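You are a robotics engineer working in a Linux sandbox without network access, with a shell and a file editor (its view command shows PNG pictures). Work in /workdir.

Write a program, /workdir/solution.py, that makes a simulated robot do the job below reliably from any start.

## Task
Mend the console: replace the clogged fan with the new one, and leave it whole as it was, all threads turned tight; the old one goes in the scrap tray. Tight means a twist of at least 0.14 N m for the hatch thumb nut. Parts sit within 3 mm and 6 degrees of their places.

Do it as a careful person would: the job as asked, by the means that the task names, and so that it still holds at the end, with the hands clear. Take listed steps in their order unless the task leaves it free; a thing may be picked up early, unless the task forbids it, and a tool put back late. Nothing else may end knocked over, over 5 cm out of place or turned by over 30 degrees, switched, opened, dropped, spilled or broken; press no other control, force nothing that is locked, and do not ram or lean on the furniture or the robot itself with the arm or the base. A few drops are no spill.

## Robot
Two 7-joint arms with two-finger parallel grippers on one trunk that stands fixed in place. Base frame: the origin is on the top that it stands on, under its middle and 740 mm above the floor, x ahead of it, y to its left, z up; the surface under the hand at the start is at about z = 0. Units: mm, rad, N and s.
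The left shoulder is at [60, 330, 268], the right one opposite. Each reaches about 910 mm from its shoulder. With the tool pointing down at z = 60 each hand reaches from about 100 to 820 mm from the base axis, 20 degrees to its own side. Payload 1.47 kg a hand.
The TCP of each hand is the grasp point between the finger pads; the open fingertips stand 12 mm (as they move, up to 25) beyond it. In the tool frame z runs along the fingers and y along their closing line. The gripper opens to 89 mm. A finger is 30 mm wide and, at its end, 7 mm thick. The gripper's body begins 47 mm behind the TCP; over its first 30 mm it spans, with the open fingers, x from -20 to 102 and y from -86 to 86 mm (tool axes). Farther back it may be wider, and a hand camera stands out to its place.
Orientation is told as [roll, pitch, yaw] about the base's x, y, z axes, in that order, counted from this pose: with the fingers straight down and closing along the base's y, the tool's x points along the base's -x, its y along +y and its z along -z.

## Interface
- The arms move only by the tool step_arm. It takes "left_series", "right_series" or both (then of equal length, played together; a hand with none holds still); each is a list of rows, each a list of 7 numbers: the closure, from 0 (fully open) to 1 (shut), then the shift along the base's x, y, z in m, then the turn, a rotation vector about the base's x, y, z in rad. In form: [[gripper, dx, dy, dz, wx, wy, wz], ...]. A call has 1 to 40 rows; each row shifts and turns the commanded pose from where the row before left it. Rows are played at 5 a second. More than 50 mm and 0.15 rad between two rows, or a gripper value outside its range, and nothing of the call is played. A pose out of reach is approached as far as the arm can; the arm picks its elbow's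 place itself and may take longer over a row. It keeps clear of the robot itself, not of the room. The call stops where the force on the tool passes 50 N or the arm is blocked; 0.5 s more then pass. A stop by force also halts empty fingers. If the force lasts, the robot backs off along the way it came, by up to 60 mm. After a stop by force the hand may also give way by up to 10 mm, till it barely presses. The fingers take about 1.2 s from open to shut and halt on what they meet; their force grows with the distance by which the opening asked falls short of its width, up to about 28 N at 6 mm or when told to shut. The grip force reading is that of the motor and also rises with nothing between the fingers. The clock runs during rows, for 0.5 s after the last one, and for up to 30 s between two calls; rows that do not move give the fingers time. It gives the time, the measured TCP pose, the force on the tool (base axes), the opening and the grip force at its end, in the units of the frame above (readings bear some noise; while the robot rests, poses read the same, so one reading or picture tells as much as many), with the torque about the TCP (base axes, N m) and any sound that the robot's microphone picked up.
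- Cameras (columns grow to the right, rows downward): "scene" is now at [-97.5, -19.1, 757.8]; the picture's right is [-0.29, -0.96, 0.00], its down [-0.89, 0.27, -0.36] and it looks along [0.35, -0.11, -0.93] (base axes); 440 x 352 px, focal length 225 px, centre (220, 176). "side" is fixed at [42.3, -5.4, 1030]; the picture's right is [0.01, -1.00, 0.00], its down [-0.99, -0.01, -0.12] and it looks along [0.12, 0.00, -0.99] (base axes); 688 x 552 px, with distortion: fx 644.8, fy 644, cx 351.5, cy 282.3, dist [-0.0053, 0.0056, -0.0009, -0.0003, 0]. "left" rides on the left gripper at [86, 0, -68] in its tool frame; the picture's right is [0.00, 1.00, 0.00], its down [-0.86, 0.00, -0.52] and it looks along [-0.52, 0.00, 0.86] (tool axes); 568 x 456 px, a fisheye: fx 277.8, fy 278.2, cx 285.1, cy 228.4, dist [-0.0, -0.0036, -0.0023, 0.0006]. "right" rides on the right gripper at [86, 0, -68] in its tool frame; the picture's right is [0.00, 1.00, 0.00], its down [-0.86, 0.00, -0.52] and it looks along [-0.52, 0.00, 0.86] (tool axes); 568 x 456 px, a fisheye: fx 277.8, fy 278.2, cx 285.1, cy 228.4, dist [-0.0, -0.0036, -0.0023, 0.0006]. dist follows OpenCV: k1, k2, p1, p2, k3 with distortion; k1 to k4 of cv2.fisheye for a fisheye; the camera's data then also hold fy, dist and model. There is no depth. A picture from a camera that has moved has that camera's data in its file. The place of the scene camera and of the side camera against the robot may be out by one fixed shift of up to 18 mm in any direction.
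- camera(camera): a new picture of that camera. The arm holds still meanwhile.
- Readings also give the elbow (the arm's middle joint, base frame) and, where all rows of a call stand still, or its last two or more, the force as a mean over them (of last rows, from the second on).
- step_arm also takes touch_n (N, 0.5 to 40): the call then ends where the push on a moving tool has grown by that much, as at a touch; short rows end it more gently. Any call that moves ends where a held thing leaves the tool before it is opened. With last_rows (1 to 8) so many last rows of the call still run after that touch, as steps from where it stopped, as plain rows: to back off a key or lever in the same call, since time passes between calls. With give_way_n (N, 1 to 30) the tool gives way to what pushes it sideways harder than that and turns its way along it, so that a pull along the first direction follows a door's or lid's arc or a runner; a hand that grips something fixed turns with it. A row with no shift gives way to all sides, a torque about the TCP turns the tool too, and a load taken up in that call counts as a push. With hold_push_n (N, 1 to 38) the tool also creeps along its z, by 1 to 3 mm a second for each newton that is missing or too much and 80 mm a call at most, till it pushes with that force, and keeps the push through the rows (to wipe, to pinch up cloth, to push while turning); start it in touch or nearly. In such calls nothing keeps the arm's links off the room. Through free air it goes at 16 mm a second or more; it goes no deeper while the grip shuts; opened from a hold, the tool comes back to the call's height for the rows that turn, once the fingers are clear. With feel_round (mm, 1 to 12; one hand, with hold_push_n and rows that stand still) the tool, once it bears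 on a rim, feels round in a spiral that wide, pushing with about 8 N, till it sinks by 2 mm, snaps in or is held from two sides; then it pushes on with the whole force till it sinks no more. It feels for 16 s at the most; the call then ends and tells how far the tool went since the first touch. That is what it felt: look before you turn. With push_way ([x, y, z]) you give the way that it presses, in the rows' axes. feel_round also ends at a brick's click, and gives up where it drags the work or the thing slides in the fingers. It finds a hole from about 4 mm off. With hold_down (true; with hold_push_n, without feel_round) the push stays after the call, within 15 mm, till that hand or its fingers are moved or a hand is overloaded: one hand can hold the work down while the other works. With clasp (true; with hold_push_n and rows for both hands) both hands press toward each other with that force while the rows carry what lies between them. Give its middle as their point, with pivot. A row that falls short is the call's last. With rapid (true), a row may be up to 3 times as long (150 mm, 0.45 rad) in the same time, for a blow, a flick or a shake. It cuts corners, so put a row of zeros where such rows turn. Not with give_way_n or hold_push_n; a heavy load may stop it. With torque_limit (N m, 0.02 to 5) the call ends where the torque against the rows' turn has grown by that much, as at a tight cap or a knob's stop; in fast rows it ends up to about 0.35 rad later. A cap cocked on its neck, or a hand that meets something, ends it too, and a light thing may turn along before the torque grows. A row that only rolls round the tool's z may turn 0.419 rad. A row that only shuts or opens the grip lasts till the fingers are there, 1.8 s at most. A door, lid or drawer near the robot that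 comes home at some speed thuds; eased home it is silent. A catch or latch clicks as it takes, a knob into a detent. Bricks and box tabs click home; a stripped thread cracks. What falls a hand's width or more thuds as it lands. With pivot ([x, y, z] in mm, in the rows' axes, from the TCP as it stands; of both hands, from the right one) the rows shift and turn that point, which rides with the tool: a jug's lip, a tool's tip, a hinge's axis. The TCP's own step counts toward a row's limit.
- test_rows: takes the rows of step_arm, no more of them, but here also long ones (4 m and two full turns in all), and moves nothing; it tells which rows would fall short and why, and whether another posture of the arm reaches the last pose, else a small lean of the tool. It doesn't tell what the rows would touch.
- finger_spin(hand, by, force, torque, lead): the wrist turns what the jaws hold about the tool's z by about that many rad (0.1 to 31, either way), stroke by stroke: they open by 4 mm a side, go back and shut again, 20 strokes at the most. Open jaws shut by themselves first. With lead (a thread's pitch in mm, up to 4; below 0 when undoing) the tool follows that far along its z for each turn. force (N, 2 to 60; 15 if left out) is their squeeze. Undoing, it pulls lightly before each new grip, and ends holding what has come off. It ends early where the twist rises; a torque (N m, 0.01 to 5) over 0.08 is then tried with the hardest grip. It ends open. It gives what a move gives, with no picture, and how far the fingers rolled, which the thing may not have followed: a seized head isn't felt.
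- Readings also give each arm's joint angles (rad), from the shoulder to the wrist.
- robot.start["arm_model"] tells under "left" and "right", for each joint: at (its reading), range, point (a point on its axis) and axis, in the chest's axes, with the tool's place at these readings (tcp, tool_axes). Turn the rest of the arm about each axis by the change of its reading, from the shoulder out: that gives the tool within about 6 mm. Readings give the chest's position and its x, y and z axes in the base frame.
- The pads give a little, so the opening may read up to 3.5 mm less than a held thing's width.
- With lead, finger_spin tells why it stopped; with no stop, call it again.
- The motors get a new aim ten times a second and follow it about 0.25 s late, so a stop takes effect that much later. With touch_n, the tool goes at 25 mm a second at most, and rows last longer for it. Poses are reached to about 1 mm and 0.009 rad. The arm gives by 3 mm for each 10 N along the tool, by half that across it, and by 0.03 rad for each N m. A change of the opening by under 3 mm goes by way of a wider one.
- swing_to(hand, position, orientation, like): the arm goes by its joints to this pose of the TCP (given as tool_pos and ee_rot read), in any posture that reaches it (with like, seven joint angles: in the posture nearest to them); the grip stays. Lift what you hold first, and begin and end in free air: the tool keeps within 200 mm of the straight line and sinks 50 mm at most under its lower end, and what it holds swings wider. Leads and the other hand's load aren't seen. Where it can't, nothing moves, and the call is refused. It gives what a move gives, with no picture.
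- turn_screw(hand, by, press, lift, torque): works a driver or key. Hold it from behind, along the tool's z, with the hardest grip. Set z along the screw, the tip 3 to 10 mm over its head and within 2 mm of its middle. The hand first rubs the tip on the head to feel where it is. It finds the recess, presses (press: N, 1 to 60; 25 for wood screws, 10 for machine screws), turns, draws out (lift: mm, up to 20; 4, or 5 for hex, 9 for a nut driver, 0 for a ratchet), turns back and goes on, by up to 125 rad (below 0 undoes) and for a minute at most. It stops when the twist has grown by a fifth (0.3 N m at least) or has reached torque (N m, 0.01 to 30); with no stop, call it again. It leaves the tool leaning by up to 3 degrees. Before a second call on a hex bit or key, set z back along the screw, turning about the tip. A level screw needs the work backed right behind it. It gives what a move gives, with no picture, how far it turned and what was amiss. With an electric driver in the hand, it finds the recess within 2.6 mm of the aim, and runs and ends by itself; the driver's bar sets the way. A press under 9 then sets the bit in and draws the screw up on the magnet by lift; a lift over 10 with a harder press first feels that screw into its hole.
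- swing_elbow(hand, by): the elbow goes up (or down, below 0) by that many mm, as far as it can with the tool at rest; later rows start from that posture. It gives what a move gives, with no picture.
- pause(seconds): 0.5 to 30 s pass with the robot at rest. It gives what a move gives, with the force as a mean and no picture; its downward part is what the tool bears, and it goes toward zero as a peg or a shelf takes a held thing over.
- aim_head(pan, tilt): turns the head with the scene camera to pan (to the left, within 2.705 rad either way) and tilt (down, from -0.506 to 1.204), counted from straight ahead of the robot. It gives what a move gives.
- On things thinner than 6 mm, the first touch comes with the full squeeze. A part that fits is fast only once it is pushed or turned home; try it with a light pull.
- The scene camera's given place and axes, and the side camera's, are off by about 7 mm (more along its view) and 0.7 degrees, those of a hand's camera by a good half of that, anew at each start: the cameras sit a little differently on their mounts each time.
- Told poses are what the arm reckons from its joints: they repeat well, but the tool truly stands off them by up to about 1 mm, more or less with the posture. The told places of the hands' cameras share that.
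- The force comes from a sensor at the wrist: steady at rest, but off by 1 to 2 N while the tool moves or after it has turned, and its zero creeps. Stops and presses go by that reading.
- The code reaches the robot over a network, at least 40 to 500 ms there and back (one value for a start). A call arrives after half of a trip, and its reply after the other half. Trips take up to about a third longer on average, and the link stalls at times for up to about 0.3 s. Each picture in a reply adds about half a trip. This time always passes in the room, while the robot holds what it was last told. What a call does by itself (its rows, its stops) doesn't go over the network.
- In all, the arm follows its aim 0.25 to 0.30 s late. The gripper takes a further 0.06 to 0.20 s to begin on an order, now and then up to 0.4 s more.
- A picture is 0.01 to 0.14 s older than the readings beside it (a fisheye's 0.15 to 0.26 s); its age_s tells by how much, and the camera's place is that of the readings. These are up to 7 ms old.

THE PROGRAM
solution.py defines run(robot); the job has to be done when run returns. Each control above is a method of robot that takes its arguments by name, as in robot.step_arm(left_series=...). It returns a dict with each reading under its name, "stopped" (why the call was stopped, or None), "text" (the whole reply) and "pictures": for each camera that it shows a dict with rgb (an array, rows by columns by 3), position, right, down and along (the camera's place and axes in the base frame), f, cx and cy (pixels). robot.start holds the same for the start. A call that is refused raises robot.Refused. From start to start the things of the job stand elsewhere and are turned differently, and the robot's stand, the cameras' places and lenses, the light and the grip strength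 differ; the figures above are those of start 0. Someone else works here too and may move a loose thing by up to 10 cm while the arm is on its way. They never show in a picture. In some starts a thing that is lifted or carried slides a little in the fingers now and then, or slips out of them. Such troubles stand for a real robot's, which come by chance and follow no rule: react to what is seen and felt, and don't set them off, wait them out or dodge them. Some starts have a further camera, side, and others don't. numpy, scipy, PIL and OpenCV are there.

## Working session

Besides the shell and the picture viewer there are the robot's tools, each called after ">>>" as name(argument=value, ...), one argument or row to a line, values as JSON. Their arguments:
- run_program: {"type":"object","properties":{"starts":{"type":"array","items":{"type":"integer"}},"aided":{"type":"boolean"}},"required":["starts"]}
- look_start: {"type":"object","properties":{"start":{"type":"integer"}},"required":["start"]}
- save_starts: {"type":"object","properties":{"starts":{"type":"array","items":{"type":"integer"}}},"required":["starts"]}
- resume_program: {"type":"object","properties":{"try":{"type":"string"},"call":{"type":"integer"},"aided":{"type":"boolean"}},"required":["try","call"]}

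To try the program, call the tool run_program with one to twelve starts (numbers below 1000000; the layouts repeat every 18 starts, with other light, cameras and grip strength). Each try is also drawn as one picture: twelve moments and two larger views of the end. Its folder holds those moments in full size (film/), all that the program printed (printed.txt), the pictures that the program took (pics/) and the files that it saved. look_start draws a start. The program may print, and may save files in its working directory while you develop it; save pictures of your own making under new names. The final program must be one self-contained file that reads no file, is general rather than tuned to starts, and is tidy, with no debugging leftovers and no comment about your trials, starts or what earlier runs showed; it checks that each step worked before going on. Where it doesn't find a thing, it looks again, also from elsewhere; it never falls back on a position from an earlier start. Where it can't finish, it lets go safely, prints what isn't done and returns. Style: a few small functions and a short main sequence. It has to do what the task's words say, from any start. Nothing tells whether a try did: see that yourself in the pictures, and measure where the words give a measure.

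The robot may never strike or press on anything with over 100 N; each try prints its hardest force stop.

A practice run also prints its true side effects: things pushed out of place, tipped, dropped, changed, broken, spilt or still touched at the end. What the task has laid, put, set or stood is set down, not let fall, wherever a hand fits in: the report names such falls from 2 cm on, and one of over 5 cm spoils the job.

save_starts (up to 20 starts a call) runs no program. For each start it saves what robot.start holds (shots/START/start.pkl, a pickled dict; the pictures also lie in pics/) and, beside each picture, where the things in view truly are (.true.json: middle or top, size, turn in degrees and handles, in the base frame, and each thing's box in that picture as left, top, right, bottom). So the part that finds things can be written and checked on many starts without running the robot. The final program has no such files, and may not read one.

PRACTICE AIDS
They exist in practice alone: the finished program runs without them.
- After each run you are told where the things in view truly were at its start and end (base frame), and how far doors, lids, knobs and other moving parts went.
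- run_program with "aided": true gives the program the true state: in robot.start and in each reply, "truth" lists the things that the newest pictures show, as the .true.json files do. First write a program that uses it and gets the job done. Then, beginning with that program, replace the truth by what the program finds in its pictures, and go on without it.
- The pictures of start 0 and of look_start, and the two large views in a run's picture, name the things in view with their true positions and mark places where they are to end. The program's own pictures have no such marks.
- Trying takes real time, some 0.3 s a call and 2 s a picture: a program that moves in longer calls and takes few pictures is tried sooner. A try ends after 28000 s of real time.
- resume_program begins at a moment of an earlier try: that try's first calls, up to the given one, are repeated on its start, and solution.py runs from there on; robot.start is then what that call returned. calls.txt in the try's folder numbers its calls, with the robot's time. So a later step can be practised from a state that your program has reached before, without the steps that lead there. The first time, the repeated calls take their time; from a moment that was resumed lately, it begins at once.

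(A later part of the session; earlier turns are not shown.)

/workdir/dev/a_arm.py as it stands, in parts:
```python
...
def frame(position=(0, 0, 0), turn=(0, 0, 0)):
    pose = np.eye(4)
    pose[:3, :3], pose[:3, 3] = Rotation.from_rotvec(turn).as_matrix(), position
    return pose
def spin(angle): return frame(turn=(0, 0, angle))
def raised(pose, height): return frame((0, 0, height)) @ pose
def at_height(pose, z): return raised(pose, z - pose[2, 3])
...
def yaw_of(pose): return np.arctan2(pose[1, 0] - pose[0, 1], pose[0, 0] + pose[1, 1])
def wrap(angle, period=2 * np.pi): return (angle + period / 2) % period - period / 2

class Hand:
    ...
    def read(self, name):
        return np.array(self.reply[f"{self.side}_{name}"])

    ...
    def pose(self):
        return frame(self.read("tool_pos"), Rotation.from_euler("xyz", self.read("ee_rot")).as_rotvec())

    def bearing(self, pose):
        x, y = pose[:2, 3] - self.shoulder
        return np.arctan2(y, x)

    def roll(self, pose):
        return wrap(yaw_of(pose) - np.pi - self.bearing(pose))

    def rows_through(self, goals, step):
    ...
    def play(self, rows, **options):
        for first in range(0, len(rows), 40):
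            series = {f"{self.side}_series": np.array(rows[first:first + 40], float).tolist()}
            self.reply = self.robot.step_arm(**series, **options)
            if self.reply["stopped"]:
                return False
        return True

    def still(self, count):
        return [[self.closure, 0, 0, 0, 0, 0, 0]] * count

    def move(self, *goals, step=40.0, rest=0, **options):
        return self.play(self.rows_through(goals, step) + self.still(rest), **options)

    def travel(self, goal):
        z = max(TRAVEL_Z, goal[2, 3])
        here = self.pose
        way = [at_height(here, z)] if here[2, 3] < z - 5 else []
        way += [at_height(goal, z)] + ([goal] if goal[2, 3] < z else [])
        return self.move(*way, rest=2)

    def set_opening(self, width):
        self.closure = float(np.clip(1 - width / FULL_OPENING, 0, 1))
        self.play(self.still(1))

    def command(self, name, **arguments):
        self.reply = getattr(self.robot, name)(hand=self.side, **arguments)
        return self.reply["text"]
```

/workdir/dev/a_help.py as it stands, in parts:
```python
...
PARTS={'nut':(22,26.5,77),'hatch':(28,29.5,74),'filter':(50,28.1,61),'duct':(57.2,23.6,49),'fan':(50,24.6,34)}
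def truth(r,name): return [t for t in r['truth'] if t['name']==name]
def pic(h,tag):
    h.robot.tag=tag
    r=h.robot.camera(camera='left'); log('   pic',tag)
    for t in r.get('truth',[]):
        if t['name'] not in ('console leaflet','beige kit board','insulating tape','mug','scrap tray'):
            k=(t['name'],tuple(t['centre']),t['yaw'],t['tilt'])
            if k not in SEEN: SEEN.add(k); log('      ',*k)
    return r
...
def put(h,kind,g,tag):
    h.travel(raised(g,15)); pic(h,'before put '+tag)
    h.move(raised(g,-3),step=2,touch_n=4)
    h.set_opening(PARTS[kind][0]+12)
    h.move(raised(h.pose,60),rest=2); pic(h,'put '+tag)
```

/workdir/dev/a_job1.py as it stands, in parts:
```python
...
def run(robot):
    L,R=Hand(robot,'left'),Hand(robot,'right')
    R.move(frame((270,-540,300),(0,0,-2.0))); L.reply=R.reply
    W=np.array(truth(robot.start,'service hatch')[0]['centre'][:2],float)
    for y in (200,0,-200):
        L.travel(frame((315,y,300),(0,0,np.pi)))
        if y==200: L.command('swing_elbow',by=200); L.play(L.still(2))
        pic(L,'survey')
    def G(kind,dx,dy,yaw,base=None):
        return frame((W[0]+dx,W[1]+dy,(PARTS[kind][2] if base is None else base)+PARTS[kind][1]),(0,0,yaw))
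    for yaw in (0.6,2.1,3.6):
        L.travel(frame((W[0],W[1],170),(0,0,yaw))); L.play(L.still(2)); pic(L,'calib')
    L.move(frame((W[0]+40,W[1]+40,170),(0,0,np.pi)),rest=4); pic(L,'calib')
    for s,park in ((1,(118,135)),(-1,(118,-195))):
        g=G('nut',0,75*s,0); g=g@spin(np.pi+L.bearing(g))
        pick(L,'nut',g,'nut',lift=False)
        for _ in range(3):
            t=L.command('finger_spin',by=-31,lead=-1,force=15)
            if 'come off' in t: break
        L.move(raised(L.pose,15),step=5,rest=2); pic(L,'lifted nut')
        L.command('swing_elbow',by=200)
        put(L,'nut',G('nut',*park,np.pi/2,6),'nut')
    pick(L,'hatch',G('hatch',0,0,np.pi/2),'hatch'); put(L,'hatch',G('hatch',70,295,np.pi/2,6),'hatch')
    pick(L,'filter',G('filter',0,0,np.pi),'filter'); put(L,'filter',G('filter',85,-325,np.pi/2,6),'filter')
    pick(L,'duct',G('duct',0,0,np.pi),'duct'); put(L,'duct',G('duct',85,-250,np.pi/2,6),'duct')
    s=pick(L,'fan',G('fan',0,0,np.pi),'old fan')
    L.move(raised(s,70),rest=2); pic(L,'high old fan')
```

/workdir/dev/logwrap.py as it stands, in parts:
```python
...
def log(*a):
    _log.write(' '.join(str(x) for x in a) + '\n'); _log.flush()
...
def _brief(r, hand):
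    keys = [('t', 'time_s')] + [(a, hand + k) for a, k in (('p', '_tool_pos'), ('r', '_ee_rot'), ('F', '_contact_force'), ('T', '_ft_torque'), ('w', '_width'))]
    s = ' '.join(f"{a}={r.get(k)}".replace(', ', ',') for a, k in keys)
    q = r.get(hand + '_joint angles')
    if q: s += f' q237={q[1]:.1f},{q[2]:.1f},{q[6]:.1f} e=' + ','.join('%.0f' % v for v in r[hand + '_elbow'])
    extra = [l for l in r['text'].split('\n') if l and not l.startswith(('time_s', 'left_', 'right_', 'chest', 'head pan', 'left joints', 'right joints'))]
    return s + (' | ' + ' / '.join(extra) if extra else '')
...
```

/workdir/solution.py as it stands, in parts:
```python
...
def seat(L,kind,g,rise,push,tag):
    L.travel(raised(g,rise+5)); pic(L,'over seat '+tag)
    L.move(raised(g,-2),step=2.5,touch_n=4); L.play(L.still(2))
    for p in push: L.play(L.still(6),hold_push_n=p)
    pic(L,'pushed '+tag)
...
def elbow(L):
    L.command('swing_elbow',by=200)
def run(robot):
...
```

```bash
cd /workdir; cat > dev/a_job2.py <<'EOF'

def now(L,name,near):
    r=L.robot.camera(camera='left')
    c=[t for t in r['truth'] if t['name']==name]
    return min(c,key=lambda t:norm(np.array(t['centre'][:2])-near[:2,3])) if c else None
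NAME={'nut':'hatch thumb nut','hatch':'service hatch','filter':'dust filter','duct':'orange air duct','fan':'new fan'}
def elbow(L):
    e=L.read('elbow')[:2]-L.shoulder; a=L.bearing(L.pose)
    if abs(-e[0]*np.sin(a)+e[1]*np.cos(a))>40: L.command('swing_elbow',by=200)
def pick(h,kind,g,tag,lift=True,name=None):
    w=PARTS[kind][0]
    h.closure=1-(w+12)/89
    h.travel(raised(g,60)); elbow(h); r=pic(h,'hover '+tag)
    c=[t for t in r['truth'] if t['name']==(name or NAME[kind])]
    if c:
        t=min(c,key=lambda t:norm(np.array(t['centre'][:2])-g[:2,3])); d=np.array(t['centre'][:2])-g[:2,3]
        if norm(d)>2.5:
            log('MOVED',tag,d); g=frame((*d,0))@g
            if kind!='nut': g=g@spin(wrap(np.radians(t['yaw'])-yaw_of(g),np.pi/2 if kind!='hatch' else np.pi) if kind!='hatch' else wrap(np.radians(t['yaw'])-yaw_of(g),np.pi))
            h.travel(raised(g,60)); pic(h,'hover '+tag)
    h.move(raised(g,25)); h.move(g,step=5,touch_n=5)
    h.set_opening(0); h.play(h.still(1)); pic(h,'gripped '+tag)
    if abs(h.read('width')-w)>3: log('BADGRIP',tag)
    seat=h.pose
    if lift: h.move(raised(seat,4),step=2); h.move(raised(seat,30),step=8,rest=2); pic(h,'lifted '+tag)
    return seat
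def put(h,kind,g,tag):
    if not h.travel(raised(g,15)): log('STOPPED',tag); pic(h,'stopped'); raise Trouble
    pic(h,'before put '+tag)
    h.move(raised(g,-3),step=2.5,touch_n=4); p=h.pose
    h.set_opening(PARTS[kind][0]+12)
    h.move(raised(h.pose,60),rest=2); pic(h,'put '+tag)
    return p
def seat(L,kind,g,rise,tag):
    if not L.travel(raised(g,rise+5)): log('STOPPED',tag); pic(L,'stopped'); raise Trouble
    pic(L,'over seat '+tag)
    L.move(raised(g,-2),step=2.5,touch_n=4)
    if L.pose[2,3]>g[2,3]+1.5: L.play(L.still(5),hold_push_n=8,feel_round=3)
    log('DEPTH',tag,round(L.pose[2,3]-g[2,3],1)); pic(L,'pushed '+tag)
def release(L,kind):
    L.set_opening(PARTS[kind][0]+12); L.move(raised(L.pose,60),rest=2); pic(L,'seated '+kind)
def turn(L,g,z,roll,**o):
    rows=L.rows_through([at_height(g,z)@spin(roll)],40); d=np.sum(rows,0)
    n=int(np.ceil(abs(d[6])/0.41))
    return L.play([[L.closure,*(d[1:4]/n),0,0,d[6]/n]]*n,**o)
def run(robot):
    try: job(robot)
    except Trouble: pass
def job(robot):
    L,R=Hand(robot,'left'),Hand(robot,'right')
    R.move(frame((270,-540,300),(0,0,-2.0))); L.reply=R.reply
    W=np.array(truth(robot.start,'service hatch')[0]['centre'][:2],float)
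    for y in (200,0,-200):
        L.travel(frame((315,y,300),(0,0,np.pi))); elbow(L)
        r=pic(L,'survey')
        if y==200: F=truth(r,'new fan')[0]
    def G(kind,dx,dy,yaw,base=None):
        return frame((W[0]+dx,W[1]+dy,(PARTS[kind][2] if base is None else base)+PARTS[kind][1]),(0,0,yaw))
    for yaw in (0.4,2.1,3.8):
        L.travel(frame((W[0],W[1],170),(0,0,yaw))); pic(L,'calib')
    L.travel(frame((W[0]+40,W[1]+40,170),(0,0,np.pi))); pic(L,'calib')
    parks=[]; nuts=[]
    for s,park in ((1,(120,20)),(-1,(120,-60))):
        g=G('nut',0,75*s,0); g=g@spin(np.pi+L.bearing(g)); nuts.append(g)
        pick(L,'nut',g@spin(-2.65),'nut',lift=False); z=103.5
        for k in range(12):
            z=min(z+0.85,110.5); turn(L,g,z,2.65)
            if k>=6:
                L.play(L.still(2)); f=L.read('contact_force')[2]; L.move(at_height(L.pose,z+2.5),rest=2)
                if L.read('contact_force')[2]-f>-2: break
                L.move(at_height(L.pose,z))
            L.set_opening(32); turn(L,g,z,-2.65); L.set_opening(0)
        log('STROKES',k+1); L.move(raised(L.pose,15),step=5,rest=2); pic(L,'lifted nut')
        parks.append(put(L,'nut',G('nut',park[0],(-190,370)[s>0],np.pi/2,6),'nut'))
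    fx=F['centre'][0]-W[0]; fy=F['centre'][1]-W[1]
    sh=pick(L,'hatch',G('hatch',0,0,np.pi/2),'hatch'); ph=put(L,'hatch',G('hatch',*((80,255) if fx<-50 else (20,290+max(0,fy-150))),np.pi/2,6),'hatch')
    sf=pick(L,'filter',G('filter',0,0,np.pi),'filter'); pf=put(L,'filter',G('filter',62,-290,np.pi/2,6),'filter')
    sd=pick(L,'duct',G('duct',0,0,np.pi),'duct'); pd=put(L,'duct',G('duct',75,-215,np.pi/2,6),'duct')
    so=pick(L,'fan',G('fan',0,0,np.pi),'old fan',name='clogged fan')
    g=frame((*F['centre'][:2],F['centre'][2]+17.1),(0,0,np.radians(F['yaw'])))
    L.move(raised(so,70),rest=2); pic(L,'high old fan')
    if norm(g[:2,3]-L.shoulder)>215 and fy>175 and F['tilt']==0:
        put(L,'fan',G('fan',-30,-270,np.pi,10),'old fan')
        g=min((g@spin(k*np.pi/2) for k in range(4)),key=lambda g:abs(L.roll(g)))
        pick(L,'fan',g,'new fan')
    else:
        L.travel(at_height(frame((W[0]-30,W[1]-270,0),(0,0,np.pi)),135)); pic(L,'over tray')
        L.travel(frame((max(g[0,3],200),g[1,3]-60,150),(0,0,np.pi))); pic(L,'over new fan')
    seat(L,'fan',so,26,'fan'); release(L,'fan')
    pick(L,'duct',pd,'duct'); seat(L,'duct',sd,11,'duct'); release(L,'duct')
    pick(L,'filter',pf,'filter'); seat(L,'filter',sf,4,'filter'); release(L,'filter')
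    pick(L,'hatch',ph,'hatch'); seat(L,'hatch',sh,14,'hatch'); release(L,'hatch')
    for p,g in zip(parks,nuts):
        pick(L,'nut',p,'nut')
        seat(L,'nut',at_height(g,110)@spin(2.65),4,'nut'); z=109.5
        for k in range(12):
            z=max(z-0.85,103.5)
            if not turn(L,g,z,-2.65,torque_limit=0.1):
                L.play(L.still(2)); t0=L.read('ft_torque')[2]
                for j in range(12):
                    L.play([[1,0,0,0,0,0,-0.02]]+L.still(2))
                    if L.read('ft_torque')[2]-t0>0.2: break
                else: j=None
                log('TIGHT',k,j,L.read('ft_torque')[2]-t0)
                if j is not None: break
            L.set_opening(32); turn(L,g,z,2.65); L.set_opening(0)
        release(L,'nut')
EOF
cat dev/a_arm.py dev/a_help.py dev/a_job2.py dev/logwrap.py > solution.py
```

```text
(no output)
```

>>> run_program(
  starts=[1,2,3,4,5,6,7,8,10,11,12,13],
  aided=true,
)

```text
start 1: the program ran to its end; ended at 778 s after 438 calls; force stops 0; side effects: none; picture: runs/017_start1/film.png
truly, at the start (base frame, mm): new fan middle [182.0, 248.0, 12.0], turned 160.0 degrees; service hatch middle [287.0, 95.0, 83.0], turned -90.0 degrees; hatch thumb nut middle [287.0, 170.0, 85.0], turned -90.0 degrees; hatch thumb nut middle [287.0, 20.0, 85.0], turned -90.0 degrees; scrap tray top [257.0, -175.0, 10.0], turned -90.0 degrees; game console middle [287.0, 65.0, 47.0], turned -90.0 degrees; beige kit board middle [312.0, 110.0, 3.0], turned -90.0 degrees; scrap tray middle [257.0, -175.0, 20.0], turned -90.0 degrees; console leaflet middle [571.0, 190.0, 133.0], turned -92.0 degrees; insulating tape middle [660.0, -210.0, 10.0], turned -90.0 degrees; mug middle [630.0, -350.0,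 48.0], turned -50.0 degrees
truly, at the end (base frame, mm): new fan middle [181.0, 248.0, 12.0], turned 162.0 degrees; dust filter middle [348.0, -196.0, 12.0], turned 180.0 degrees; service hatch middle [314.0, 333.0, 16.0], turned -90.0 degrees; orange air duct middle [286.0, 96.0, 57.0], turned -91.0 degrees; hatch thumb nut middle [287.0, 171.0, 86.0], turned -172.0 degrees; hatch thumb nut middle [286.0, 21.0, 85.0], turned -173.0 degrees; clogged fan middle [286.0, 96.0, 42.0], turned -90.0 degrees; scrap tray top [255.0, -175.0, 10.0], turned -90.0 degrees; game console middle [286.0, 66.0, 47.0], turned -90.0 degrees; beige kit board middle [312.0, 110.0, 3.0], turned -90.0 degrees; scrap tray middle [255.0, -175.0, 20.0], turned -90.0 degrees; console leaflet middle [571.0, 190.0, 133.0], turned -92.0 degrees

start 2: the program ran to its end; ended at 120 s after 56 calls; force stops 1, the hardest at 50 N; side effects: gc case was pushed out of place; gc nut0 is still touched; picture: runs/017_start2/film.png
truly, at the start (base frame, mm): new fan middle [215.0, 225.0, 14.0], turned -34.0 degrees; service hatch middle [287.0, -5.0, 83.0], turned -90.0 degrees; hatch thumb nut middle [287.0, 70.0, 85.0], turned -90.0 degrees; hatch thumb nut middle [287.0, -80.0, 85.0], turned -90.0 degrees; scrap tray top [257.0, -275.0, 10.0], turned -90.0 degrees; console leaflet middle [570.0, -13.0, 133.0], turned -87.0 degrees; game console middle [287.0, -35.0, 47.0], turned -90.0 degrees; beige kit board middle [312.0, 10.0, 3.0], turned -90.0 degrees; scrap tray middle [257.0, -275.0, 20.0], turned -90.0 degrees; mug middle [630.0, -450.0, 48.0], turned -50.0 degrees; insulating tape middle [660.0, -310.0, 10.0], turned -90.0 degrees
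truly, at the end (base frame, mm): new fan middle [215.0, 226.0, 14.0], turned -34.0 degrees; service hatch middle [386.0, 301.0, 83.0], turned -108.0 degrees; hatch thumb nut middle [410.0, 372.0, 89.0], turned 45.0 degrees; hatch thumb nut middle [362.0, 230.0, 86.0], turned -108.0 degrees; scrap tray top [257.0, -274.0, 10.0], turned -90.0 degrees; game console middle [376.0, 272.0, 47.0], turned -108.0 degrees; beige kit board middle [312.0, 11.0, 3.0], turned -90.0 degrees; scrap tray middle [257.0, -274.0, 20.0], turned -90.0 degrees; console leaflet middle [570.0, -13.0, 133.0], turned -87.0 degrees; mug middle [630.0, -450.0, 48.0], turned -50.0 degrees

start 3: the program ran to its end; ended at 687 s after 374 calls; force stops 0; side effects: none; picture: runs/017_start3/film.png
truly, at the start (base frame, mm): new fan middle [65.0, 197.0, 8.0], turned -161.0 degrees; service hatch middle [237.0, 45.0, 83.0], turned -90.0 degrees; hatch thumb nut middle [237.0, 120.0, 85.0], turned -90.0 degrees; hatch thumb nut middle [237.0, -30.0, 85.0], turned -90.0 degrees; scrap tray top [207.0, -225.0, 10.0], turned -90.0 degrees; console leaflet middle [537.0, 7.0, 133.0], turned -95.0 degrees; game console middle [237.0, 15.0, 47.0], turned -90.0 degrees; beige kit board middle [262.0, 60.0, 3.0], turned -90.0 degrees; scrap tray middle [207.0, -225.0, 20.0], turned -90.0 degrees; insulating tape middle [610.0, -260.0, 10.0], turned -90.0 degrees
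truly, at the end (base frame, mm): new fan middle [65.0, 197.0, 8.0], turned -161.0 degrees; dust filter middle [299.0, -245.0, 12.0], turned 179.0 degrees; service hatch middle [237.0, 44.0, 83.0], turned -91.0 degrees; hatch thumb nut middle [237.0, 120.0, 85.0], turned 156.0 degrees; hatch thumb nut middle [237.0, -30.0, 85.0], turned 108.0 degrees; scrap tray top [206.0, -225.0, 10.0], turned -90.0 degrees; game console middle [237.0, 15.0, 47.0], turned -90.0 degrees; beige kit board middle [262.0, 60.0, 3.0], turned -90.0 degrees; scrap tray middle [206.0, -225.0, 20.0], turned -90.0 degrees; console leaflet middle [537.0, 7.0, 133.0], turned -95.0 degrees; mug middle [580.0, -400.0, 48.0], turned -50.0 degrees

start 4: the program ran to its end; ended at 131 s after 60 calls; force stops 0; side effects: none; picture: runs/017_start4/film.png
truly, at the start (base frame, mm): new fan middle [222.0, 192.0, 14.0], turned -61.0 degrees; service hatch middle [287.0, 45.0, 83.0], turned -90.0 degrees; hatch thumb nut middle [287.0, 120.0, 85.0], turned -90.0 degrees; hatch thumb nut middle [287.0, -30.0, 85.0], turned -90.0 degrees; scrap tray top [257.0, -225.0, 10.0], turned -90.0 degrees; console leaflet middle [583.0, 130.0, 133.0], turned -93.0 degrees; game console middle [287.0, 15.0, 47.0], turned -90.0 degrees; beige kit board middle [312.0, 60.0, 3.0], turned -90.0 degrees; scrap tray middle [257.0, -225.0, 20.0], turned -90.0 degrees
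truly, at the end (base frame, mm): new fan middle [222.0, 192.0, 14.0], turned -61.0 degrees; service hatch middle [287.0, 45.0, 84.0], turned -90.0 degrees; hatch thumb nut middle [351.0, 270.0, 15.0], turned 82.0 degrees; hatch thumb nut middle [287.0, -30.0, 85.0], turned -90.0 degrees; scrap tray top [257.0, -225.0, 10.0], turned -90.0 degrees; console leaflet middle [583.0, 130.0, 133.0], turned -93.0 degrees; beige kit board middle [312.0, 60.0, 3.0], turned -90.0 degrees; game console middle [287.0, 15.0, 47.0], turned -90.0 degrees; scrap tray middle [257.0, -225.0, 20.0], turned -90.0 degrees

start 5: the program ran to its end; ended at 1128 s after 619 calls; force stops 0; side effects: none; picture: runs/017_start5/film.png
truly, at the start (base frame, mm): new fan middle [259.0, 246.0, 14.0], turned -171.0 degrees; service hatch middle [287.0, -5.0, 83.0], turned -90.0 degrees; hatch thumb nut middle [287.0, 70.0, 85.0], turned -90.0 degrees; hatch thumb nut middle [287.0, -80.0, 85.0], turned -90.0 degrees; scrap tray top [257.0, -275.0, 10.0], turned -90.0 degrees; console leaflet middle [555.0, -43.0, 133.0], turned -87.0 degrees; scrap tray middle [257.0, -275.0, 20.0], turned -90.0 degrees; game console middle [287.0, -35.0, 47.0], turned -90.0 degrees; beige kit board middle [312.0, 10.0, 3.0], turned -90.0 degrees; insulating tape middle [660.0, -310.0, 10.0], turned -90.0 degrees; mug middle [630.0, -450.0, 48.0], turned -50.0 degrees
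truly, at the end (base frame, mm): new fan middle [287.0, -5.0, 42.0], turned 180.0 degrees; dust filter middle [349.0, -295.0, 12.0], turned 178.0 degrees; service hatch middle [287.0, -5.0, 83.0], turned -90.0 degrees; hatch thumb nut middle [286.0, 70.0, 85.0], turned 155.0 degrees; hatch thumb nut middle [287.0, -80.0, 85.0], turned 153.0 degrees; clogged fan middle [256.0, -275.0, 18.0], turned -90.0 degrees; scrap tray top [255.0, -275.0, 10.0], turned -90.0 degrees; game console middle [287.0, -35.0, 47.0], turned -90.0 degrees; beige kit board middle [312.0, 10.0, 3.0], turned -90.0 degrees; scrap tray middle [255.0, -275.0, 20.0], turned -90.0 degrees; console leaflet middle [555.0, -43.0, 133.0], turned -87.0 degrees; mug middle [630.0, -450.0, 48.0], turned -50.0 degrees

start 6: the program crashed; ended at 716 s after 413 calls; force stops 0; side effects: none; picture: runs/017_start6/film.png
truly, at the start (base frame, mm): new fan middle [356.0, 287.0, 14.0], turned 179.0 degrees; service hatch middle [287.0, 145.0, 83.0], turned -90.0 degrees; hatch thumb nut middle [287.0, 220.0, 85.0], turned -90.0 degrees; hatch thumb nut middle [287.0, 70.0, 85.0], turned -90.0 degrees; scrap tray top [257.0, -125.0, 10.0], turned -90.0 degrees; console leaflet middle [575.0, 104.0, 133.0], turned -88.0 degrees; game console middle [287.0, 115.0, 47.0], turned -90.0 degrees; beige kit board middle [312.0, 160.0, 3.0], turned -90.0 degrees; scrap tray middle [257.0, -125.0, 20.0], turned -90.0 degrees; insulating tape middle [660.0, -160.0, 10.0], turned -90.0 degrees; mug middle [630.0, -300.0, 48.0], turned -50.0 degrees
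truly, at the end (base frame, mm): new fan middle [357.0, 287.0, 14.0], turned 179.0 degrees; dust filter middle [350.0, -145.0, 12.0], turned 180.0 degrees; service hatch middle [285.0, 146.0, 84.0], turned -91.0 degrees; hatch thumb nut middle [287.0, 220.0, 85.0], turned 161.0 degrees; hatch thumb nut middle [285.0, 70.0, 88.0], turned 57.0 degrees; scrap tray top [257.0, -125.0, 10.0], turned -90.0 degrees; game console middle [286.0, 115.0, 47.0], turned -91.0 degrees; beige kit board middle [313.0, 160.0, 3.0], turned -90.0 degrees; scrap tray middle [257.0, -125.0, 20.0], turned -90.0 degrees; console leaflet middle [575.0, 104.0, 133.0], turned -88.0 degrees; insulating tape middle [660.0, -160.0, 10.0], turned -90.0 degrees
Traceback (most recent call last):
  File "solution.py", line 263, in run
    _run(_Proxy(robot))
    ~~~~^^^^^^^^^^^^^^^
  File "solution.py", line 161, in run
    try: job(robot)
         ~~~^^^^^^^
  File "solution.py", line 220, in job
    L.set_opening(32); turn(L,g,z,2.65); L.set_opening(0)
                       ~~~~^^^^^^^^^^^^
  File "solution.py", line 159, in turn
    return L.play([[L.closure,*(d[1:4]/n),0,0,d[6]/n]]*n,**o)
           ~~~~~~^^^^^^^^^^^^^^^^^^^^^^^^^^^^^^^^^^^^^^^^^^^^
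  File "solution.py", line 63, in play
    self.reply = self.robot.step_arm(**series, **options)
                 ~~~~~~~~~~~~~~~~~~~^^^^^^^^^^^^^^^^^^^^^
  File "solution.py", line 243, in call
    r = getattr(s._r, name)(**kw)
Refused: row 1 steps farther than a row can; nothing moved

start 7: the program crashed; ended at 670 s after 407 calls; force stops 0; side effects: gc hatch is still touched; picture: runs/017_start7/film.png
truly, at the start (base frame, mm): new fan middle [199.0, 243.0, 14.0], turned -121.0 degrees; service hatch middle [287.0, -5.0, 83.0], turned -90.0 degrees; hatch thumb nut middle [287.0, 70.0, 85.0], turned -90.0 degrees; hatch thumb nut middle [287.0, -80.0, 85.0], turned -90.0 degrees; scrap tray top [257.0, -275.0, 10.0], turned -90.0 degrees; game console middle [287.0, -35.0, 47.0], turned -90.0 degrees; beige kit board middle [312.0, 10.0, 3.0], turned -90.0 degrees; scrap tray middle [257.0, -275.0, 20.0], turned -90.0 degrees; console leaflet middle [577.0, 131.0, 133.0], turned -81.0 degrees
truly, at the end (base frame, mm): new fan middle [200.0, 243.0, 14.0], turned -121.0 degrees; dust filter middle [349.0, -293.0, 12.0], turned 179.0 degrees; service hatch middle [287.0, -5.0, 84.0], turned -90.0 degrees; hatch thumb nut middle [287.0, 71.0, 85.0], turned 162.0 degrees; hatch thumb nut middle [407.0, -195.0, 15.0], turned -9.0 degrees; scrap tray top [256.0, -275.0, 10.0], turned -90.0 degrees; game console middle [287.0, -34.0, 47.0], turned -90.0 degrees; beige kit board middle [313.0, 10.0, 3.0], turned -90.0 degrees; scrap tray middle [256.0, -275.0, 20.0], turned -90.0 degrees; console leaflet middle [577.0, 131.0, 133.0], turned -81.0 degrees; mug middle [630.0, -450.0, 48.0], turned -50.0 degrees; insulating tape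 middle [660.0, -310.0, 10.0], turned -90.0 degrees
Traceback (most recent call last):
  File "solution.py", line 263, in run
    _run(_Proxy(robot))
    ~~~~^^^^^^^^^^^^^^^
  File "solution.py", line 161, in run
    try: job(robot)
         ~~~^^^^^^^
  File "solution.py", line 220, in job
    L.set_opening(32); turn(L,g,z,2.65); L.set_opening(0)
                       ~~~~^^^^^^^^^^^^
  File "solution.py", line 159, in turn
    return L.play([[L.closure,*(d[1:4]/n),0,0,d[6]/n]]*n,**o)
           ~~~~~~^^^^^^^^^^^^^^^^^^^^^^^^^^^^^^^^^^^^^^^^^^^^
  File "solution.py", line 63, in play
    self.reply = self.robot.step_arm(**series, **options)
                 ~~~~~~~~~~~~~~~~~~~^^^^^^^^^^^^^^^^^^^^^
  File "solution.py", line 243, in call
    r = getattr(s._r, name)(**kw)
Refused: row 1 steps farther than a row can; nothing moved

start 8: the program ran to its end; ended at 700 s after 391 calls; force stops 0; side effects: none; picture: runs/017_start8/film.png
truly, at the start (base frame, mm): new fan middle [274.0, 227.0, 14.0], turned -45.0 degrees; service hatch middle [287.0, 45.0, 83.0], turned -90.0 degrees; hatch thumb nut middle [287.0, 120.0, 85.0], turned -90.0 degrees; hatch thumb nut middle [287.0, -30.0, 85.0], turned -90.0 degrees; scrap tray top [257.0, -225.0, 10.0], turned -90.0 degrees; scrap tray middle [257.0, -225.0, 20.0], turned -90.0 degrees; game console middle [287.0, 15.0, 47.0], turned -90.0 degrees; console leaflet middle [622.0, 98.0, 133.0], turned -92.0 degrees; beige kit board middle [312.0, 60.0, 3.0], turned -90.0 degrees; insulating tape middle [660.0, -260.0, 10.0], turned -90.0 degrees; mug middle [630.0, -400.0, 48.0], turned -50.0 degrees
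truly, at the end (base frame, mm): new fan middle [287.0, 46.0, 42.0], turned 0.0 degrees; dust filter middle [349.0, -245.0, 12.0], turned 180.0 degrees; service hatch middle [287.0, 46.0, 83.0], turned -90.0 degrees; hatch thumb nut middle [287.0, 120.0, 85.0], turned 95.0 degrees; hatch thumb nut middle [287.0, -30.0, 85.0], turned 166.0 degrees; clogged fan middle [256.0, -224.0, 18.0], turned -90.0 degrees; scrap tray top [255.0, -225.0, 10.0], turned -90.0 degrees; game console middle [287.0, 15.0, 47.0], turned -90.0 degrees; beige kit board middle [312.0, 60.0, 3.0], turned -90.0 degrees; scrap tray middle [255.0, -225.0, 20.0], turned -90.0 degrees; console leaflet middle [622.0, 98.0, 133.0], turned -92.0 degrees

start 10: the program ran to its end; ended at 920 s after 460 calls; force stops 0; side effects: none; picture: runs/017_start10/film.png
truly, at the start (base frame, mm): new fan middle [262.0, 239.0, 14.0], turned -97.0 degrees; service hatch middle [237.0, 45.0, 83.0], turned -90.0 degrees; hatch thumb nut middle [237.0, 120.0, 85.0], turned -90.0 degrees; hatch thumb nut middle [237.0, -30.0, 85.0], turned -90.0 degrees; scrap tray top [207.0, -225.0, 10.0], turned -90.0 degrees; console leaflet middle [537.0, 82.0, 133.0], turned -98.0 degrees; beige kit board middle [262.0, 60.0, 3.0], turned -90.0 degrees; game console middle [237.0, 15.0, 47.0], turned -90.0 degrees; scrap tray middle [207.0, -225.0, 20.0], turned -90.0 degrees
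truly, at the end (base frame, mm): new fan middle [236.0, 45.0, 42.0], turned -90.0 degrees; dust filter middle [299.0, -246.0, 12.0], turned 178.0 degrees; service hatch middle [237.0, 46.0, 83.0], turned -90.0 degrees; hatch thumb nut middle [237.0, 120.0, 85.0], turned 104.0 degrees; hatch thumb nut middle [237.0, -30.0, 85.0], turned 161.0 degrees; clogged fan middle [206.0, -226.0, 18.0], turned -90.0 degrees; scrap tray top [205.0, -225.0, 10.0], turned -90.0 degrees; game console middle [237.0, 15.0, 47.0], turned -90.0 degrees; beige kit board middle [262.0, 60.0, 3.0], turned -90.0 degrees; scrap tray middle [205.0, -225.0, 20.0], turned -90.0 degrees; console leaflet middle [537.0, 82.0, 133.0], turned -98.0 degrees; mug middle [580.0, -400.0, 48.0], turned -50.0 degrees

start 11: the program ran to its end; ended at 753 s after 444 calls; force stops 0; side effects: none; picture: runs/017_start11/film.png
truly, at the start (base frame, mm): new fan middle [191.0, 273.0, 14.0], turned 124.0 degrees; service hatch middle [237.0, 45.0, 83.0], turned -90.0 degrees; hatch thumb nut middle [237.0, 120.0, 85.0], turned -90.0 degrees; hatch thumb nut middle [237.0, -30.0, 85.0], turned -90.0 degrees; scrap tray top [207.0, -225.0, 10.0], turned -90.0 degrees; console leaflet middle [537.0, 55.0, 133.0], turned -94.0 degrees; game console middle [237.0, 15.0, 47.0], turned -90.0 degrees; beige kit board middle [262.0, 60.0, 3.0], turned -90.0 degrees; scrap tray middle [207.0, -225.0, 20.0], turned -90.0 degrees; insulating tape middle [610.0, -260.0, 10.0], turned -90.0 degrees; mug middle [580.0, -400.0, 48.0], turned -50.0 degrees
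truly, at the end (base frame, mm): new fan middle [192.0, 273.0, 14.0], turned 124.0 degrees; dust filter middle [299.0, -247.0, 12.0], turned 180.0 degrees; service hatch middle [236.0, 45.0, 83.0], turned -90.0 degrees; hatch thumb nut middle [237.0, 120.0, 85.0], turned 160.0 degrees; hatch thumb nut middle [236.0, -30.0, 85.0], turned 150.0 degrees; scrap tray top [206.0, -225.0, 10.0], turned -90.0 degrees; game console middle [236.0, 15.0, 47.0], turned -90.0 degrees; beige kit board middle [263.0, 60.0, 3.0], turned -90.0 degrees; scrap tray middle [206.0, -225.0, 20.0], turned -90.0 degrees; console leaflet middle [537.0, 55.0, 133.0], turned -94.0 degrees; mug middle [580.0, -400.0, 48.0], turned -50.0 degrees

start 12: the program ran to its end; ended at 858 s after 475 calls; force stops 0; side effects: none; picture: runs/017_start12/film.png
truly, at the start (base frame, mm): new fan middle [305.0, 318.0, 14.0], turned 70.0 degrees; service hatch middle [287.0, 95.0, 83.0], turned -90.0 degrees; hatch thumb nut middle [287.0, 170.0, 85.0], turned -90.0 degrees; hatch thumb nut middle [287.0, 20.0, 85.0], turned -90.0 degrees; scrap tray top [257.0, -175.0, 10.0], turned -90.0 degrees; game console middle [287.0, 65.0, 47.0], turned -90.0 degrees; console leaflet middle [597.0, 118.0, 133.0], turned -90.0 degrees; beige kit board middle [312.0, 110.0, 3.0], turned -90.0 degrees; scrap tray middle [257.0, -175.0, 20.0], turned -90.0 degrees; insulating tape middle [660.0, -210.0, 10.0], turned -90.0 degrees
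truly, at the end (base frame, mm): new fan middle [287.0, 95.0, 42.0], turned 90.0 degrees; dust filter middle [350.0, -194.0, 12.0], turned -179.0 degrees; service hatch middle [287.0, 95.0, 83.0], turned -90.0 degrees; hatch thumb nut middle [287.0, 170.0, 85.0], turned -146.0 degrees; hatch thumb nut middle [287.0, 20.0, 85.0], turned 158.0 degrees; clogged fan middle [257.0, -175.0, 18.0], turned -90.0 degrees; scrap tray top [256.0, -175.0, 10.0], turned -90.0 degrees; game console middle [287.0, 65.0, 47.0], turned -90.0 degrees; beige kit board middle [312.0, 110.0, 3.0], turned -90.0 degrees; scrap tray middle [256.0, -175.0, 20.0], turned -90.0 degrees; console leaflet middle [597.0, 118.0, 133.0], turned -90.0 degrees

start 13: the program ran to its end; ended at 131 s after 61 calls; force stops 0; side effects: none; picture: runs/017_start13/film.png
truly, at the start (base frame, mm): new fan middle [270.0, 218.0, 14.0], turned -13.0 degrees; service hatch middle [287.0, -5.0, 83.0], turned -90.0 degrees; hatch thumb nut middle [287.0, 70.0, 85.0], turned -90.0 degrees; hatch thumb nut middle [287.0, -80.0, 85.0], turned -90.0 degrees; scrap tray top [257.0, -275.0, 10.0], turned -90.0 degrees; console leaflet middle [565.0, 87.0, 133.0], turned -96.0 degrees; game console middle [287.0, -35.0, 47.0], turned -90.0 degrees; scrap tray middle [257.0, -275.0, 20.0], turned -90.0 degrees; beige kit board middle [312.0, 10.0, 3.0], turned -90.0 degrees; insulating tape middle [660.0, -310.0, 10.0], turned -90.0 degrees; mug middle [630.0, -450.0, 48.0], turned -50.0 degrees
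truly, at the end (base frame, mm): new fan middle [270.0, 218.0, 14.0], turned -13.0 degrees; service hatch middle [287.0, -5.0, 84.0], turned -90.0 degrees; hatch thumb nut middle [378.0, 289.0, 15.0], turned 34.0 degrees; hatch thumb nut middle [287.0, -80.0, 85.0], turned -90.0 degrees; scrap tray top [257.0, -275.0, 10.0], turned -90.0 degrees; console leaflet middle [565.0, 87.0, 133.0], turned -96.0 degrees; beige kit board middle [312.0, 10.0, 3.0], turned -90.0 degrees; scrap tray middle [257.0, -275.0, 20.0], turned -90.0 degrees; game console middle [287.0, -35.0, 47.0], turned -90.0 degrees; mug middle [630.0, -450.0, 48.0], turned -50.0 degrees
```

```bash
cd /workdir; for s in 1 2 3 4 5 6 7 8 10 11 12 13; do echo "== $s: $(grep -E '^(MOVED|BADGRIP|STOPPED|STROKES|TIGHT|DEPTH)' runs/017_start$s/log.txt | sed -E 's/(\.[0-9]{2})[0-9]+/\1/g' | tr '\n' ';')"; grep -E "left the tool|limit at|blocked|thud|crack|out of reach.*short by" runs/017_start$s/log.txt | grep -v swing_elbow | sed -E 's/ r=.*\|//' | cut -c1-200 | head -4; done
```

```text
== 1: STROKES 8;STROKES 8;DEPTH fan 0.0;DEPTH duct 1.1;BADGRIP filter;DEPTH filter -1.2;MOVED hatch [-47.2 -14.1];BADGRIP hatch;DEPTH hatch -1.8;MOVED nut [ 0.6 -3.3];DEPTH nut 3.9;TIGHT 5 None 0.06;TIGHT 7 0 0.22;DEPTH nut -1.9;TIGHT 7 None 0.16;TIGHT 8 None 0.13;TIGHT 9 None 0.16;TIGHT 10 None 0.13;TIGHT 11 None 0.16;
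== 2: STROKES 7;STOPPED nut;
#55 l 33r c1.00 d=[121.2,292.4,-70.0]  t=119.7 p=[409.8,368.4,108.5] stops so far: 1, the hardest at 50 N / stopped in row 31 (left hand): the force on the tool passed its limit at 50 N (the readings 
== 3: STROKES 8;STROKES 9;DEPTH fan -0.1;DEPTH duct 3.9;BADGRIP filter;DEPTH filter -1.0;DEPTH hatch 10.1;DEPTH nut -1.5;TIGHT 7 8 0.22;DEPTH nut 0.7;TIGHT 5 None 0.00;TIGHT 7 5 0.25;
== 4: STROKES 8;STOPPED nut;
#59 l 33r c1.00 d=[120.3,294.3,-77.5]  t=130.6 p=[369.0,320.5,134.5] heard: thud / stopped in row 20 (left hand): the held thing left the tool; the commanded pose is now the measured one
== 5: STROKES 8;STROKES 8;DEPTH fan 0.4;DEPTH duct 5.2;BADGRIP filter;DEPTH filter -3.3;DEPTH hatch 1.3;MOVED nut [ 0.9 -2.6];DEPTH nut 5.5;TIGHT 0 None 0.06;TIGHT 1 None 0.04;TIGHT 2 None 0.02;TIGHT 3 None 0.03;TIGHT 4 None 0.02;TIGHT 5 None 0.03;TIGHT 6 None 0.04;TIGHT 7 4 0.27;DEPTH nut 1.6;TIGHT 0 None 0.06;TIGHT 1 None 0.03;TIGHT 2 None 0.03;TIGHT 3 None 0.06;TIGHT 4 None 0.04;TIGHT 5 None 0.04;TIGHT 6 None 0.03;TIGHT 7 None 0.04;TIGHT 8 None 0.13;TIGHT 9 None 0.04;TIGHT 10 None 0.09;TIGHT 11 None 0.17;
== 6: STROKES 8;STROKES 8;DEPTH fan 2.5;DEPTH duct 0.8;BADGRIP filter;DEPTH filter -1.6;DEPTH hatch -0.1;DEPTH nut 3.3;TIGHT 7 None 0.05;TIGHT 8 None 0.08;TIGHT 9 None 0.07;TIGHT 10 None 0.14;TIGHT 11 6 0.26;DEPTH nut 5.3;TIGHT 3 None -0.01;
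== 7: STROKES 8;STROKES 8;DEPTH fan -0.3;DEPTH duct 9.3;BADGRIP filter;DEPTH filter -1.8;DEPTH hatch 0.1;DEPTH nut 3.9;TIGHT 7 None 0.01;TIGHT 8 None 0.13;TIGHT 9 None 0.11;TIGHT 10 None 0.06;TIGHT 11 None 0.11;DEPTH nut 2.1;TIGHT 1 None 0.09;
#175 l 12r c1.00 d=[-30.0,-269.3,6.3]  t=316.4 p=[263.4,-195.1,134.9] stopped in row 9 (left hand): the held thing left the tool; the commanded pose is now the measured one
#381 l 7r c1.00 d=[-0.7,0.8,26.2]  t=616.2 p=[407.3,-194.4,69.5] stopped in row 7 (left hand): the held thing left the tool; the commanded pose is now the measured one
== 8: STROKES 9;STROKES 8;DEPTH fan -0.8;DEPTH duct 0.8;BADGRIP filter;DEPTH filter -2.2;DEPTH hatch -0.5;DEPTH nut 0.7;TIGHT 7 10 0.23;DEPTH nut 1.3;TIGHT 7 None 0.19;TIGHT 8 1 0.27;
== 10: STROKES 9;STROKES 8;DEPTH fan 0.9;DEPTH duct 2.3;BADGRIP filter;DEPTH filter -1.9;DEPTH hatch 8.2;DEPTH nut -1.2;TIGHT 7 None 0.13;TIGHT 8 None 0.07;TIGHT 9 None 0.08;TIGHT 10 None 0.09;TIGHT 11 None 0.1;DEPTH nut -1.3;TIGHT 7 None 0.18;TIGHT 8 0 0.21;
== 11: STROKES 8;STROKES 8;DEPTH fan -0.2;DEPTH duct 1.0;BADGRIP filter;DEPTH filter -1.6;DEPTH hatch -1.0;DEPTH nut 4.3;TIGHT 3 None 0.04;TIGHT 7 None 0.01;TIGHT 8 None 0.11;TIGHT 9 None 0.02;TIGHT 10 None 0.08;TIGHT 11 None 0.06;DEPTH nut -2.7;TIGHT 7 10 0.21;
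== 12: STROKES 8;STROKES 8;DEPTH fan 0.2;DEPTH duct 0.1;BADGRIP filter;DEPTH filter -1.6;DEPTH hatch -0.2;MOVED nut [-83.4 -45.4];DEPTH nut -0.1;TIGHT 7 None 0.07;TIGHT 8 None 0.14;TIGHT 9 3 0.23;DEPTH nut 3.3;TIGHT 7 None 0.00;TIGHT 8 None 0.16;TIGHT 9 None 0.16;TIGHT 10 None 0.12;TIGHT 11 None 0.09;
== 13: STROKES 8;STOPPED nut;
#60 l 33r c1.00 d=[119.9,294.5,-79.9]  t=130.5 p=[397.3,341.0,134.2] heard: thud / stopped in row 26 (left hand): the held thing left the tool; the commanded pose is now the measured one
```

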